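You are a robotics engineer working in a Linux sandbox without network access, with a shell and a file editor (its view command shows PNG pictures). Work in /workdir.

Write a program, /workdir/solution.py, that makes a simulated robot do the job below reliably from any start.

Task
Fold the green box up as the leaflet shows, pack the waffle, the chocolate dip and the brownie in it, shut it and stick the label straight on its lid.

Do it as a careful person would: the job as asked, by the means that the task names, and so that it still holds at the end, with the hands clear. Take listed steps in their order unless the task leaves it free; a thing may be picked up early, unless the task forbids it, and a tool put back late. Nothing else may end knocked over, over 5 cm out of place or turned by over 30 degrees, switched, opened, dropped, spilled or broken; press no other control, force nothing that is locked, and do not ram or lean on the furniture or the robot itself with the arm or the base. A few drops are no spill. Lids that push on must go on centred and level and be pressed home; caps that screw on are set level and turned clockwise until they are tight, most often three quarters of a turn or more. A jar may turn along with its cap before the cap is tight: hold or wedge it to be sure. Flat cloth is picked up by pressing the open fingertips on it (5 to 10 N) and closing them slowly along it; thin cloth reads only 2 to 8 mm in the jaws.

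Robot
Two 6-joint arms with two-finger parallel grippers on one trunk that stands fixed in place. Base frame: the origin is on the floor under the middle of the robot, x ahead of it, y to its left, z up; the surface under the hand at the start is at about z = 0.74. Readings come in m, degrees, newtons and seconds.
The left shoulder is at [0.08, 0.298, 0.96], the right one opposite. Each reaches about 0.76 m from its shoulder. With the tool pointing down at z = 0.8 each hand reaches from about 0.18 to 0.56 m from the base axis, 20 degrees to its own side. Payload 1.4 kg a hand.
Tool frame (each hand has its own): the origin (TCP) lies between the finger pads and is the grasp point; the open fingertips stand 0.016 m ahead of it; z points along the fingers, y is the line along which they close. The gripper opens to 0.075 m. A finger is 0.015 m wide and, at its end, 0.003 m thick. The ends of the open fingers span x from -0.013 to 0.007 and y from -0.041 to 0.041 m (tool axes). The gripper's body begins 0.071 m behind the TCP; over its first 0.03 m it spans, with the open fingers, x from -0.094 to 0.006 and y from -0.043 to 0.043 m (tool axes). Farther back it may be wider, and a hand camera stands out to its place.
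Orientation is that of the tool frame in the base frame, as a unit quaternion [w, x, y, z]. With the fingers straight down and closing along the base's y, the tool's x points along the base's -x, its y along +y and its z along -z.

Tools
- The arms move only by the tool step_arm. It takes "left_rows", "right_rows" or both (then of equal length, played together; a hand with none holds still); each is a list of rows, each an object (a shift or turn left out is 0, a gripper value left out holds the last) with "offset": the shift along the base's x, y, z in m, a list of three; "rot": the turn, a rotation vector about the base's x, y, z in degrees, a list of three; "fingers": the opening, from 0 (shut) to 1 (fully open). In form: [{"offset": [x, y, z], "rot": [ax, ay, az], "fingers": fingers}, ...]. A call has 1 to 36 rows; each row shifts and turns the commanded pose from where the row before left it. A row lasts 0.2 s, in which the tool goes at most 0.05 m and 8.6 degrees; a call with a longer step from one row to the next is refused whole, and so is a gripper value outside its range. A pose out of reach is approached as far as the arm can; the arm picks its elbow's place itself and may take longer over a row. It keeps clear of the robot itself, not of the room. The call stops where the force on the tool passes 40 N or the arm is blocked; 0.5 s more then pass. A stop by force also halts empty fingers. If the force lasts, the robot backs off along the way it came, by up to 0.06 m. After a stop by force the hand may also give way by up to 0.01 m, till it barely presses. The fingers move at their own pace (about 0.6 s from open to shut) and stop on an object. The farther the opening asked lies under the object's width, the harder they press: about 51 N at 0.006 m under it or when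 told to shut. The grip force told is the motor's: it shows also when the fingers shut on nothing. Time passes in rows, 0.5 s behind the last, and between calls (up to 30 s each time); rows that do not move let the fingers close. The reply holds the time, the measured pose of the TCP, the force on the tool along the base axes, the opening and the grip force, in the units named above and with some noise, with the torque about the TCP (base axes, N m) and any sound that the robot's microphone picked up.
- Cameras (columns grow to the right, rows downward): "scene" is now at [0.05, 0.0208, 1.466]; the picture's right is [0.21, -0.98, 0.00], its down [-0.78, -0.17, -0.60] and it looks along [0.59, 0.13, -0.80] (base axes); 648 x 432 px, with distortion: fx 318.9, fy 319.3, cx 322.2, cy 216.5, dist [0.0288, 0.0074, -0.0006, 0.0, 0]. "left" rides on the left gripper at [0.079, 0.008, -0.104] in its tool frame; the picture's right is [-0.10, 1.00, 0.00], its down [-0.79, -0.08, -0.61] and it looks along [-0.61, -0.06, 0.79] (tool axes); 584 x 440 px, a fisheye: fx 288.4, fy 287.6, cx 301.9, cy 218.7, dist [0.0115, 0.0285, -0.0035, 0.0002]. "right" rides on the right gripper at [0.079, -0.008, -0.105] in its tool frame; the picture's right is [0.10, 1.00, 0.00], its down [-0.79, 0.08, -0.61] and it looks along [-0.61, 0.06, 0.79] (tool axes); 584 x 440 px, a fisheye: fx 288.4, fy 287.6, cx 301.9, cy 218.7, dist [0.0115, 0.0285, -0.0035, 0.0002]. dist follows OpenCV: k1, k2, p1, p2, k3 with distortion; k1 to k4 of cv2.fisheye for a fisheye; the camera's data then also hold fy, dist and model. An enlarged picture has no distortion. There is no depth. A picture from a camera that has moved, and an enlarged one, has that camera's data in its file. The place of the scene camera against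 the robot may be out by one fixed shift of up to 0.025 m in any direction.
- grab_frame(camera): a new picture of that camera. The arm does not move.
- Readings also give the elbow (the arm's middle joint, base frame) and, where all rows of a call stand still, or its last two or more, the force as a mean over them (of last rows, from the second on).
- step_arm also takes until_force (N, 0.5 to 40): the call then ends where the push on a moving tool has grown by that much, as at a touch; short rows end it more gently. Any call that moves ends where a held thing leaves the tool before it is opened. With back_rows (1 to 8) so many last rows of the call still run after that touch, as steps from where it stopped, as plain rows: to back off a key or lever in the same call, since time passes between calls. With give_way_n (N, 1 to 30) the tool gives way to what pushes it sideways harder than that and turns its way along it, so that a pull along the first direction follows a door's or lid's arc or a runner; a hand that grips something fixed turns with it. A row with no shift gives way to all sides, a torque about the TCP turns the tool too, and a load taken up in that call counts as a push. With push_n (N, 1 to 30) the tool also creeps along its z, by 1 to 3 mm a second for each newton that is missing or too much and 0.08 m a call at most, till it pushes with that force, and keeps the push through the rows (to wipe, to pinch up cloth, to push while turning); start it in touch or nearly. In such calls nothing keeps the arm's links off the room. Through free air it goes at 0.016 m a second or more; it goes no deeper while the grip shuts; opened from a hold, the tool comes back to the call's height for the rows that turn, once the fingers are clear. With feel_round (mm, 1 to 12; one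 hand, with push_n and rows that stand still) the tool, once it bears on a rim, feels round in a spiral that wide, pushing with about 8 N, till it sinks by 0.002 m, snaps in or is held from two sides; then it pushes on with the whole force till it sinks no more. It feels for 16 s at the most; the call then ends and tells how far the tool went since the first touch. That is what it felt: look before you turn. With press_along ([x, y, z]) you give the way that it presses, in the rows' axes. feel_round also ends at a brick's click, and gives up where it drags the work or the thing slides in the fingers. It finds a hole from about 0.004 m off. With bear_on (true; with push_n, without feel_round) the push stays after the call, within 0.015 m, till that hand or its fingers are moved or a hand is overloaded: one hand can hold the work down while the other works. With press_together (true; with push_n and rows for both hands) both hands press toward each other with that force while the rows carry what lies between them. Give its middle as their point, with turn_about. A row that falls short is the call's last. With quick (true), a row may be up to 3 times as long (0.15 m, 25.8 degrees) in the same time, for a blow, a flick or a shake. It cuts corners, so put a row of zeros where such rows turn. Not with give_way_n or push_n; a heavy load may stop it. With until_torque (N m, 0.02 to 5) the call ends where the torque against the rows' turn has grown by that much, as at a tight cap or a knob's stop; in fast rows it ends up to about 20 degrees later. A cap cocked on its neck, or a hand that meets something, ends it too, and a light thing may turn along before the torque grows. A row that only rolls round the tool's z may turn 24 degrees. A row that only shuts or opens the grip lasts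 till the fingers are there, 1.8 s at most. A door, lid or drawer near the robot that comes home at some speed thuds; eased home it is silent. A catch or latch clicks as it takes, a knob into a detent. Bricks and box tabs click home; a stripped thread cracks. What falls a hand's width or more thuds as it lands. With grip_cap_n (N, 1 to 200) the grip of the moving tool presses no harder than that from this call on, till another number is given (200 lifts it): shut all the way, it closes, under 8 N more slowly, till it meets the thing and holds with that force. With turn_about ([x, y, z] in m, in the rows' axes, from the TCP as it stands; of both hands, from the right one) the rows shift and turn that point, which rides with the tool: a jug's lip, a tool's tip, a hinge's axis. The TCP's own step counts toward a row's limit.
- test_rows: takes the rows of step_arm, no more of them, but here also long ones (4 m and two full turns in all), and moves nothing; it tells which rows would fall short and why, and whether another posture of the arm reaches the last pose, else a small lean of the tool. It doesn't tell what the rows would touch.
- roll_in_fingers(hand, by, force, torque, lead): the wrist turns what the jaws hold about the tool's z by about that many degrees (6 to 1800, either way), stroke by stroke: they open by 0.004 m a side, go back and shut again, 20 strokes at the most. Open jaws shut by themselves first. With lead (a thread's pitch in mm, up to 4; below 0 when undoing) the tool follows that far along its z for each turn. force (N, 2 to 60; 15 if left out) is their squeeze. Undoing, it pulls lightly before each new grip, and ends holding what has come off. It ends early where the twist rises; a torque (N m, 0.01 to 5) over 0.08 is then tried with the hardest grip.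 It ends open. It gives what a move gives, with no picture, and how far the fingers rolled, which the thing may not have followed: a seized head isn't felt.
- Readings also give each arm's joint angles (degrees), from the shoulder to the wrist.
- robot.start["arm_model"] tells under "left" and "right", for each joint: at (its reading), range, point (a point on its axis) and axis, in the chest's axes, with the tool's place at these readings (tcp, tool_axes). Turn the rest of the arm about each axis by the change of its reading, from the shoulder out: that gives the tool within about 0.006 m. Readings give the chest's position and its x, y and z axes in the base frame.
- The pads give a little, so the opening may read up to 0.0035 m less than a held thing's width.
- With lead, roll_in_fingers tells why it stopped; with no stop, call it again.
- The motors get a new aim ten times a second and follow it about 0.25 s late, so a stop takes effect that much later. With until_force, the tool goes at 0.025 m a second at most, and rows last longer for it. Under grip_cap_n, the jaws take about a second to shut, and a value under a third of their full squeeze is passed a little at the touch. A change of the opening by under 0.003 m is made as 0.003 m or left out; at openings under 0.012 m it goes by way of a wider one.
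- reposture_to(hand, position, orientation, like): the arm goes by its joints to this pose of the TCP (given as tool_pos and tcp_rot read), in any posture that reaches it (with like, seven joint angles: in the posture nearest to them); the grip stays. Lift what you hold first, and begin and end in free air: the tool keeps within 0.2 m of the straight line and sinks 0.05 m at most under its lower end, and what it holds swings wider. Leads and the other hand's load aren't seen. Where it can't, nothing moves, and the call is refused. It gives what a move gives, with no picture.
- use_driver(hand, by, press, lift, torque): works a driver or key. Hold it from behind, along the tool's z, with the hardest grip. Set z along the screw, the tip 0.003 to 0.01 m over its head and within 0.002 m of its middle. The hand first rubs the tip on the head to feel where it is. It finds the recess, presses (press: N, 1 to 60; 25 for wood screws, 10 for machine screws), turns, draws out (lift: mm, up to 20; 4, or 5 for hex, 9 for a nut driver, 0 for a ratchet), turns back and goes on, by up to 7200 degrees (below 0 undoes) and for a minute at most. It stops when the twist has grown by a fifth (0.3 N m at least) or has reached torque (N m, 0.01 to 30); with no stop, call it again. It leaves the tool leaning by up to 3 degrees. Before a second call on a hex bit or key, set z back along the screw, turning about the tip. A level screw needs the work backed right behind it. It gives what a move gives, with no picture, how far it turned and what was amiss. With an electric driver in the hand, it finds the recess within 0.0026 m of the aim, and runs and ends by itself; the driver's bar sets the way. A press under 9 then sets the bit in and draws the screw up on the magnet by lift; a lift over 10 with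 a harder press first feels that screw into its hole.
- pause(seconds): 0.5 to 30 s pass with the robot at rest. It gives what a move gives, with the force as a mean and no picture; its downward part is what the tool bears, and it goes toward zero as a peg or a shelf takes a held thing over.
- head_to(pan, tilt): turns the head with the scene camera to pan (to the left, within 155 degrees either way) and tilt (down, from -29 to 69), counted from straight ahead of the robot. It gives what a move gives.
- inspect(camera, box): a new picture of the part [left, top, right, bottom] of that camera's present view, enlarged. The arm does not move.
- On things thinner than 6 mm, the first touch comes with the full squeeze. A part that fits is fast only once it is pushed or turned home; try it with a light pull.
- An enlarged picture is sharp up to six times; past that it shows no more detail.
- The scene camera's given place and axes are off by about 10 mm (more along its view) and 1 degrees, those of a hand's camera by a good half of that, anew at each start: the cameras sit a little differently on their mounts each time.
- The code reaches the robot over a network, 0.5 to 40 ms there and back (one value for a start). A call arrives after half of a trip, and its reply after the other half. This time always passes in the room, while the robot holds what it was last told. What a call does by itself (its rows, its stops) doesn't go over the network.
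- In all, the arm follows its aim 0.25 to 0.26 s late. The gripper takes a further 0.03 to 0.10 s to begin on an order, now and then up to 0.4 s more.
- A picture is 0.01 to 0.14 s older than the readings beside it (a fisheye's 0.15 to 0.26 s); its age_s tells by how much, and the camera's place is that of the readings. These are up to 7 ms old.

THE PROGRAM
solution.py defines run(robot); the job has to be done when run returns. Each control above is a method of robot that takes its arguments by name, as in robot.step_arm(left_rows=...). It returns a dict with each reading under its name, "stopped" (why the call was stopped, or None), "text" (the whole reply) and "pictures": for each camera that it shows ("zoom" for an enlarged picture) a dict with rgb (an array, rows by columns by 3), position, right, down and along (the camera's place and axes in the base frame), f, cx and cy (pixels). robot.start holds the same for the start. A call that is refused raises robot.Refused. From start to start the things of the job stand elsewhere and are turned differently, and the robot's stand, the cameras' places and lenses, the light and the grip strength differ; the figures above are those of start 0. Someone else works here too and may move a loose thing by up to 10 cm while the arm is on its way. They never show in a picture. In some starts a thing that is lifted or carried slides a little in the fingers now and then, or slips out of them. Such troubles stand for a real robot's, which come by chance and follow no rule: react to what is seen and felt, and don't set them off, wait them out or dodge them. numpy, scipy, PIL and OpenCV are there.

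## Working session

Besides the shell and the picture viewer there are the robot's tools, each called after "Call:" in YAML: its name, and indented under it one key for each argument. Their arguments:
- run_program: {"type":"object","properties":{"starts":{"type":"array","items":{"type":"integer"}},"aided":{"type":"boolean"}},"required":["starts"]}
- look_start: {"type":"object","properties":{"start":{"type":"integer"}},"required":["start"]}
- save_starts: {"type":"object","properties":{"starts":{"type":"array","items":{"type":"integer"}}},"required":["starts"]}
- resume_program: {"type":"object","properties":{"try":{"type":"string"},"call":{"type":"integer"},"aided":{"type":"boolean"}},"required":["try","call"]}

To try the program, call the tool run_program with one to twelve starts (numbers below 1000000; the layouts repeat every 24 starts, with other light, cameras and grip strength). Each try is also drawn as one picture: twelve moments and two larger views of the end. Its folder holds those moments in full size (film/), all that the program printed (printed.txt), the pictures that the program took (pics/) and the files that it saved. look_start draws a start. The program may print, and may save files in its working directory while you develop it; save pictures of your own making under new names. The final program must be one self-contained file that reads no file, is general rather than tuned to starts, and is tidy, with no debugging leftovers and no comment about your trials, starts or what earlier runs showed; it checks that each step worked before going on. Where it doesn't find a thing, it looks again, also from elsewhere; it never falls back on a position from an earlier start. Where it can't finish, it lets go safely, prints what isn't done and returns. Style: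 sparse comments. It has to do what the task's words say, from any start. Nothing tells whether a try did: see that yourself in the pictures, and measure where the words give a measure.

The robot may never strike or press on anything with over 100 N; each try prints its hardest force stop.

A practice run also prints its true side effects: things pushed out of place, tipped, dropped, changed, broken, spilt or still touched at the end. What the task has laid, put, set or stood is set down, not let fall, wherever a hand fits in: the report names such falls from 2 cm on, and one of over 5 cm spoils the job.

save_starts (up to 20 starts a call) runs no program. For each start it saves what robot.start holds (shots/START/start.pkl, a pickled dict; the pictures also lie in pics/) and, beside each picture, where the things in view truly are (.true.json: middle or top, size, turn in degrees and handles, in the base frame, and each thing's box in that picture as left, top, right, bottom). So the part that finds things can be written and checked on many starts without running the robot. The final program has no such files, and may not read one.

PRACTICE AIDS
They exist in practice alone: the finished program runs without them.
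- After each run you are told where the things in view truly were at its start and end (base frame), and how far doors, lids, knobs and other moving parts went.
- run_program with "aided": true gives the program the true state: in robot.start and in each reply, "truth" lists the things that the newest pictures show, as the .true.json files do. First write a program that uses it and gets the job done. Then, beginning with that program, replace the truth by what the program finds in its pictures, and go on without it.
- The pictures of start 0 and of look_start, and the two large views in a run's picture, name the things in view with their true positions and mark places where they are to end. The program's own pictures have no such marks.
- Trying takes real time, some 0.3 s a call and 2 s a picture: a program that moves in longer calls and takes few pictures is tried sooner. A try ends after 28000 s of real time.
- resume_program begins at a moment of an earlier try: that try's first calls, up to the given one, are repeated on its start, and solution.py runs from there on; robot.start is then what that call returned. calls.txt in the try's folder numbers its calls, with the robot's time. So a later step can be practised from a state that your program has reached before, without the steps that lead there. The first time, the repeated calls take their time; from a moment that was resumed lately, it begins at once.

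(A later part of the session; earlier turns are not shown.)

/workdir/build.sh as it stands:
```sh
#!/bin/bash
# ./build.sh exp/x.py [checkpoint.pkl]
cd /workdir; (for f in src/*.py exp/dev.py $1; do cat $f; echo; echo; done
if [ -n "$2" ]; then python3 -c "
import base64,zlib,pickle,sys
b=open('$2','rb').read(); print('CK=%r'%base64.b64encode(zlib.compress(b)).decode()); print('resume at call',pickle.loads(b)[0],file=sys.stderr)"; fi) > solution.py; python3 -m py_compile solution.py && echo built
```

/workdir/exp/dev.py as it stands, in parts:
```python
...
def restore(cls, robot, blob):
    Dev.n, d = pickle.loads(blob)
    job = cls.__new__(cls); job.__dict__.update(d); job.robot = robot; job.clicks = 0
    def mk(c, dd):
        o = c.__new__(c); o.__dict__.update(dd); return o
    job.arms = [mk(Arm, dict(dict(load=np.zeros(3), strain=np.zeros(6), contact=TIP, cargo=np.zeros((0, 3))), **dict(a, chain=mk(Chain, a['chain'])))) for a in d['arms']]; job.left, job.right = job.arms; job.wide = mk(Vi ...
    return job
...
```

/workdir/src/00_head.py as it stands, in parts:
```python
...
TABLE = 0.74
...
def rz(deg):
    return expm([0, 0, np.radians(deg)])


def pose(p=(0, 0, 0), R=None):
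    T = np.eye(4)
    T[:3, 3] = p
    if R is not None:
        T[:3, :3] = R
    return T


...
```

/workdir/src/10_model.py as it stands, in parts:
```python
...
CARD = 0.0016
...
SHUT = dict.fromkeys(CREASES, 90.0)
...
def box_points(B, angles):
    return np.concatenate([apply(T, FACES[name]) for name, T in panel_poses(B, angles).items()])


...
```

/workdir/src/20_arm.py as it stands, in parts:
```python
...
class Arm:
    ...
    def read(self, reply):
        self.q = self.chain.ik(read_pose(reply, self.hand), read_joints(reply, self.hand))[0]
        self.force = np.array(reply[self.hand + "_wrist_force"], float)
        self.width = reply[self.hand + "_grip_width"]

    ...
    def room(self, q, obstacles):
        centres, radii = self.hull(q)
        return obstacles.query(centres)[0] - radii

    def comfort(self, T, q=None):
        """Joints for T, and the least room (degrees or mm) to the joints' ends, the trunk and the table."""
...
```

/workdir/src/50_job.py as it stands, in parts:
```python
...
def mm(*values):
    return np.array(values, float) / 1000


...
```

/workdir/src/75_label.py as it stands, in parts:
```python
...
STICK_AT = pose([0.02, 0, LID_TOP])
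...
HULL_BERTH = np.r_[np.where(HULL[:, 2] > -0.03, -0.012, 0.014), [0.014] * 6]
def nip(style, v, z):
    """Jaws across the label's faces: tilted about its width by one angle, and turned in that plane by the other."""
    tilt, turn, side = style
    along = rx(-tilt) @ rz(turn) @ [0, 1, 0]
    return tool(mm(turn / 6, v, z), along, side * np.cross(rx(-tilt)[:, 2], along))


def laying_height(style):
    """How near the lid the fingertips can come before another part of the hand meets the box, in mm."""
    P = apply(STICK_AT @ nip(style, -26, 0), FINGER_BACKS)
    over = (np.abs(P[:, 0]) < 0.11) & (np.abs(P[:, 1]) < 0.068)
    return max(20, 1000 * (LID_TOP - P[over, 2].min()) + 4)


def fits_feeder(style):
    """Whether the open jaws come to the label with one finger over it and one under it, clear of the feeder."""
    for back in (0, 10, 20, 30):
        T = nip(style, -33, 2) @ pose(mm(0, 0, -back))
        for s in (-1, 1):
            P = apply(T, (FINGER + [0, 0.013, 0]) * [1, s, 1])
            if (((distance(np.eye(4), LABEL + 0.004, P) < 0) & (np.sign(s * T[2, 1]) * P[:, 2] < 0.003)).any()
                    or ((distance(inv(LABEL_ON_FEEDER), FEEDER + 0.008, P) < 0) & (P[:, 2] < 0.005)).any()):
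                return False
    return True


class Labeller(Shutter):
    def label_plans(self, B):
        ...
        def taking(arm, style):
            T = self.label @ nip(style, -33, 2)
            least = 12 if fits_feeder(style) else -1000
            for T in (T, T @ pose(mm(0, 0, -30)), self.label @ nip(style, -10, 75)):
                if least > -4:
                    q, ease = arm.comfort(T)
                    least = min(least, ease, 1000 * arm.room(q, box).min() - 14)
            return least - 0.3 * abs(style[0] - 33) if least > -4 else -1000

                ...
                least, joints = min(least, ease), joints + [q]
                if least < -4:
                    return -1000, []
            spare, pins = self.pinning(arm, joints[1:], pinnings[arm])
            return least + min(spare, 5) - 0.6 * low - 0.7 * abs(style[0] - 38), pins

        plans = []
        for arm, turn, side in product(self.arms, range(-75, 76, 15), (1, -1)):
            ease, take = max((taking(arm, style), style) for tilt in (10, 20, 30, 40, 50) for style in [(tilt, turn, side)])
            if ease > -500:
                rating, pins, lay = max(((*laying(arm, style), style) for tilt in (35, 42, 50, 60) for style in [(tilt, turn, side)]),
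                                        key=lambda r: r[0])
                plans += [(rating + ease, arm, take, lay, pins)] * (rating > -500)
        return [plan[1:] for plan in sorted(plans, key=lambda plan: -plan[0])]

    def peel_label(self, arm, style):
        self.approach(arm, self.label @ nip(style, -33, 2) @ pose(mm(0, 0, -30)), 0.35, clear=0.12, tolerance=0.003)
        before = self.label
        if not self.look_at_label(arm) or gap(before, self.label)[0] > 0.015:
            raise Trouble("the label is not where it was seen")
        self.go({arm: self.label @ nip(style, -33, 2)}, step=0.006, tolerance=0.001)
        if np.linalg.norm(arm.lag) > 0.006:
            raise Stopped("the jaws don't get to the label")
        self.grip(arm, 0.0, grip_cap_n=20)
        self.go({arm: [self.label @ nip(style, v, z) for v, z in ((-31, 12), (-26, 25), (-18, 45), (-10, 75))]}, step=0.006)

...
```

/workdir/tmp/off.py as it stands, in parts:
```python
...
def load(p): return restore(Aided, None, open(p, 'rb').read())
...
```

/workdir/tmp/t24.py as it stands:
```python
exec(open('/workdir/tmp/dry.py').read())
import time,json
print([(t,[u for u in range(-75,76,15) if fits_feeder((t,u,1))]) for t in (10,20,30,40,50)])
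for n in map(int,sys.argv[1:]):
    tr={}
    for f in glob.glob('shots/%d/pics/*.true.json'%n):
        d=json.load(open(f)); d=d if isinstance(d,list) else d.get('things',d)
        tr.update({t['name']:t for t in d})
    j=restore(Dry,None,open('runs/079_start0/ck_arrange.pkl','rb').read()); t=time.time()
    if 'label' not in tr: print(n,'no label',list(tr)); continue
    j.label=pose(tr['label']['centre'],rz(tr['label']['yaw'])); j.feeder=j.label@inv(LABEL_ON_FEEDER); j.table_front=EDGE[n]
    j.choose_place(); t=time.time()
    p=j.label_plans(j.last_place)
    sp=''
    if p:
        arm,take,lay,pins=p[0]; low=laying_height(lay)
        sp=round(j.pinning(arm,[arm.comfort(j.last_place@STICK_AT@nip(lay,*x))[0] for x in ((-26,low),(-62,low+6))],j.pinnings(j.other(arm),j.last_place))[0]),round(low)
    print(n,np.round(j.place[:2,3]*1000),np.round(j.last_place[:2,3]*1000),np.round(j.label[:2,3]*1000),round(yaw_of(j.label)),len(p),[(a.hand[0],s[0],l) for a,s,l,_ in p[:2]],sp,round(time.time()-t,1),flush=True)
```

```bash
cd /workdir && python3 - <<'E'
s=open('src/75_label.py').read()
s=s.replace('''                plans += [(rating + ease, arm, take, lay, pins)] * (rating > -500)
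        return [plan[1:] for plan in sorted(plans, key=lambda plan: -plan[0])]''','''                plans.append((rating + ease, arm, take, lay, pins))
        return [plan for rating, *plan in sorted(plans, key=lambda plan: -plan[0]) if rating > -500]''')
open('src/75_label.py','w').write(s)
E
(python3 tmp/t24.py $(seq 0 11) > tmp/a.txt 2>&1 &  python3 tmp/t24.py $(seq 12 23) > tmp/b.txt 2>&1; wait); tail -n +2 tmp/a.txt; tail -n +2 tmp/b.txt
```

```text
0 [422.  85.] [438.  20.] [ 402. -283.] -84 7 [('l', 30, (42, -30, 1)), ('r', 40, (42, 45, 1))] (20, 20) 4.4
1 [422.  55.] [438.  20.] [ 467. -302.] -122 12 [('l', 30, (35, -15, 1)), ('r', 30, (35, -15, -1))] (16, 20) 4.5
2 [422.  50.] [438.  20.] [ 387. -423.] -121 6 [('r', 40, (35, -30, -1)), ('r', 40, (35, -15, -1))] (15, 20) 4.9
3 [422.  50.] [438.  20.] [ 316. -376.] -101 1 [('l', 30, (50, -45, -1))] (25, 25) 4.6
4 [422.  50.] [438.  20.] [ 491. -455.] -99 7 [('r', 40, (35, -30, -1)), ('r', 50, (35, 0, -1))] (15, 20) 5.2
5 [422.  95.] [438.  20.] [ 521. -252.] -119 15 [('l', 30, (35, -15, 1)), ('r', 30, (35, 0, -1))] (16, 20) 4.8
6 [422. 150.] [438.  23.] [ 310. -199.] -95 0 []  2.7
7 [422. 105.] [438.  20.] [ 537. -223.] -90 12 [('r', 40, (35, -15, -1)), ('r', 40, (35, 0, -1))] (18, 20) 4.9
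8 [422.  50.] [438.  20.] [ 363. -458.] -65 1 [('r', 40, (42, 30, 1))] (14, 20) 4.6
9 [422.  50.] [438.  20.] [ 546. -444.] -97 7 [('r', 30, (35, -30, -1)), ('r', 40, (35, -15, -1))] (15, 20) 5.3
10 [422.  50.] [438.  20.] [ 292. -340.] -125 5 [('r', 40, (35, -30, -1)), ('l', 30, (42, -75, 1))] (15, 20) 4.0
11 [422.  50.] [453.  20.] [ 438. -421.] -57 1 [('r', 30, (35, 15, 1))] (15, 20) 5.0
12 [422.  50.] [438.  20.] [ 600. -385.] -108 9 [('r', 30, (35, -15, -1)), ('r', 30, (35, 0, -1))] (18, 20) 5.1
13 [430.  60.] [438.  20.] [ 440. -296.] -92 9 [('r', 40, (35, -30, -1)), ('l', 30, (42, -30, 1))] (15, 20) 4.2
14 [422.  50.] [438.  20.] [ 413. -370.] -90 7 [('r', 30, (42, 30, 1)), ('r', 40, (42, 45, 1))] (14, 20) 4.5
15 [422.  50.] [438.  20.] [ 388. -398.] -96 7 [('r', 40, (42, 45, 1)), ('r', 40, (42, 30, 1))] (26, 20) 4.8
16 [422.  75.] [438.  20.] [ 313. -264.] -103 1 [('l', 30, (50, -45, -1))] (25, 25) 4.0
17 [422.  50.] [438.  20.] [ 484. -410.] -121 8 [('r', 30, (35, -15, -1)), ('r', 30, (35, -30, -1))] (18, 20) 5.3
18 [422.  50.] [438.  20.] [ 479. -347.] -115 10 [('r', 30, (35, -15, -1)), ('r', 30, (35, -30, -1))] (18, 20) 4.9
19 [422.  50.] [438.  20.] [ 522. -446.] -98 7 [('r', 30, (35, -30, -1)), ('r', 40, (35, 15, -1))] (15, 20) 5.4
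20 [422.  50.] [438.  20.] [ 425. -359.] -114 10 [('r', 30, (35, -30, -1)), ('l', 30, (42, -30, 1))] (15, 20) 4.7
21 [440.  50.] [440.  20.] [ 632. -367.] -75 6 [('r', 30, (35, -15, -1)), ('r', 30, (35, 0, -1))] (18, 20) 5.5
22 [422.  50.] [438.  20.] [ 341. -365.] -90 2 [('r', 40, (42, 45, 1)), ('r', 40, (42, 30, 1))] (26, 20) 4.1
23 [422.  70.] [438.  20.] [ 384. -311.] -74 5 [('r', 40, (42, 45, 1)), ('r', 30, (42, 30, 1))] (26, 20) 4.8
```

```bash
cd /workdir && cat > tmp/t25.py <<'E'
exec(open('/workdir/tmp/dry.py').read())
import time,json
for n in map(int,sys.argv[1:]):
    tr={}
    for f in glob.glob('shots/%d/pics/*.true.json'%n):
        d=json.load(open(f)); d=d if isinstance(d,list) else d.get('things',d)
        tr.update({t['name']:t for t in d})
    j=restore(Dry,None,open('runs/079_start0/ck_arrange.pkl','rb').read())
    j.label=pose(tr['label']['centre'],rz(tr['label']['yaw'])); B=pose([.438,.023,TABLE+CARD],rz(-90)); box=cKDTree(box_points(B,SHUT))
    for arm,turn,side in product(j.arms,range(-105,106,15),(1,-1)):
        out=[]
        for tilt in (0,10,20,30,40,50,60):
            st=(tilt,turn,side); T=j.label@nip(st,-33,2); e=[]
            for T in (T,T@pose(mm(0,0,-30)),j.label@nip(st,-10,75)):
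                q,ease=arm.comfort(T); e.append(min(ease,1000*arm.room(q,box).min()-14))
            if min(e)>-12: out.append('%d%s:%d'%(tilt,'' if fits_feeder(st) else 'x',min(e)))
        if out:
            lay=['%d:%d/%d'%(t,e,laying_height((t,turn,side))) for t in (25,35,42,50,60) for st in [(t,turn,side)] for low in [laying_height(st)] for e in [min(arm.comfort(B@STICK_AT@nip(st,*p))[1] for p in ((-12,70),(-26,low),(-62,low+6)))] if e>-10]
            print(n,arm.hand[0],turn,side,' '.join(out),'| lay',' '.join(lay))
E
python3 tmp/t25.py 6 16 8
```

```text
6 l -75 1 50x:0 60x:8 | lay 42:0/24 50:1/20 60:3/20
6 l -60 1 60x:2 | lay 35:-5/20 42:-3/20 50:0/20 60:5/20
6 l -60 -1 30x:-11 | lay 25:2/51 35:3/51 42:4/49 50:5/47 60:1/43
6 l -45 1 60x:0 | lay 25:-5/20 35:-3/20 42:0/20 50:4/20 60:10/20
6 l -30 1 50x:-7 60x:3 | lay 25:1/20 35:4/20 42:8/20 50:13/20 60:20/20
6 l -15 1 50x:-8 60x:2 | lay 25:12/20 35:16/20 42:20/20 50:26/20 60:34/20
6 r -45 -1 30:-10 40:-3 50x:3 60x:11 | lay 
6 r -30 -1 50x:-5 60x:10 | lay 25:7/20 35:9/20 42:2/20
6 r -15 -1 60x:-1 | lay 25:10/20 35:19/20 42:26/20 50:33/20 60:22/20
6 r 0 -1 60x:-2 | lay 25:19/20 35:28/20 42:34/20 50:41/20 60:47/20
6 r 60 1 30x:-10 40x:-7 50x:-4 60x:0 | lay 35:6/28 42:7/29 50:5/29 60:1/28
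6 r 75 1 40x:-2 50x:-5 60x:-6 | lay 35:7/40 42:3/42
16 l -75 1 40:-6 50x:-3 60x:0 | lay 42:0/24 50:1/20 60:3/20
16 l -75 -1 10x:2 20x:6 30x:2 | lay 25:4/71 35:7/78 42:3/81
16 l -60 1 40:-10 50x:2 60x:18 | lay 35:-5/20 42:-3/20 50:0/20 60:5/20
16 l -60 -1 20x:-9 30x:5 | lay 25:2/51 35:3/51 42:4/49 50:5/47 60:1/43
16 l -45 1 50x:-9 60x:8 | lay 25:-5/20 35:-3/20 42:0/20 50:4/20 60:10/20
16 l -45 -1 30:1 | lay 25:-4/39 35:-2/33 42:0/29 50:2/24 60:2/20
16 l -30 1 50x:-5 60x:6 | lay 25:1/20 35:4/20 42:8/20 50:13/20 60:20/20
16 l -15 1 50x:-10 | lay 25:12/20 35:16/20 42:20/20 50:26/20 60:34/20
16 r -45 -1 30:5 40:16 50x:18 60x:15 | lay 
16 r -30 -1 40:-6 50x:3 60x:15 | lay 25:7/20 35:9/20 42:2/20
16 r -15 -1 50x:-3 60x:4 | lay 25:10/20 35:19/20 42:26/20 50:33/20 60:22/20
16 r 0 -1 60x:-8 | lay 25:19/20 35:28/20 42:34/20 50:41/20 60:47/20
16 r 60 1 50x:-11 60x:-6 | lay 35:6/28 42:7/29 50:5/29 60:1/28
16 r 75 1 40x:-3 50x:-5 60x:-6 | lay 35:7/40 42:3/42
8 r -30 1 50x:-9 60x:-4 | lay 
8 r -15 1 30:-5 40:5 50x:8 60x:12 | lay 
8 r 0 1 30:3 40:24 50:27 60x:30 | lay 
8 r 15 1 30:12 40:25 50x:27 60x:24 | lay 25:0/20
8 r 30 1 40:1 50x:2 60x:1 | lay 25:-3/20 35:-1/20 42:1/20 50:1/20
```

```bash
cd /workdir && sed -i 's/(FINGER + \[0, 0.013, 0\])/(FINGER + [0, 0.021, 0])/; s/pose(mm(0, 0, -30)), 0.35, clear=0.12/pose(mm(0, 0, -30)), 0.56, clear=0.12/; s/for tilt in (10, 20, 30, 40, 50) for style/for tilt in (20, 30, 40, 50, 60) for style/; s/return least - 0.3 \* abs(style\[0\] - 33)/return least - 0.4 * abs(style[0] - 35)/' src/75_label.py && sed -i 's/for t in (10,20,30,40,50)/for t in (20,30,40,50,60)/' tmp/t24.py && (python3 tmp/t24.py 6 16 8 > tmp/a.txt 2>&1 &  python3 tmp/t24.py 3 11 22 > tmp/b.txt 2>&1; wait); cat tmp/a.txt; tail -n +2 tmp/b.txt; ./build.sh exp/aid.py; cp -r src src_bak_081
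```

```text
[(20, [-75, -60, -45, -30, -15, 0, 15, 30, 45]), (30, [-75, -60, -45, -30, -15, 0, 15, 30, 45, 60]), (40, [-75, -60, -45, -30, -15, 0, 15, 30, 45, 60]), (50, [-75, -60, -45, -30, -15, 0, 15, 30, 45]), (60, [-75, -60, -45, -30, -15, 0, 15, 30, 45])]
6 [422. 150.] [438.  23.] [ 310. -199.] -95 8 [('r', 60, (35, -30, -1)), ('l', 60, (35, -15, 1))] (15, 20) 4.3
16 [422.  75.] [438.  20.] [ 313. -264.] -103 8 [('r', 60, (35, -30, -1)), ('r', 60, (35, -15, -1))] (15, 20) 5.1
8 [422.  50.] [438.  20.] [ 363. -458.] -65 1 [('r', 40, (42, 30, 1))] (14, 20) 5.8
3 [422.  50.] [438.  20.] [ 316. -376.] -101 5 [('l', 60, (42, -60, 1)), ('r', 60, (35, -30, -1))] (25, 20) 5.1
11 [422.  50.] [453.  20.] [ 438. -421.] -57 1 [('r', 40, (35, 15, 1))] (15, 20) 5.8
22 [422.  50.] [438.  20.] [ 341. -365.] -90 6 [('r', 40, (42, 45, 1)), ('r', 50, (42, 30, 1))] (26, 20) 5.4
built
```

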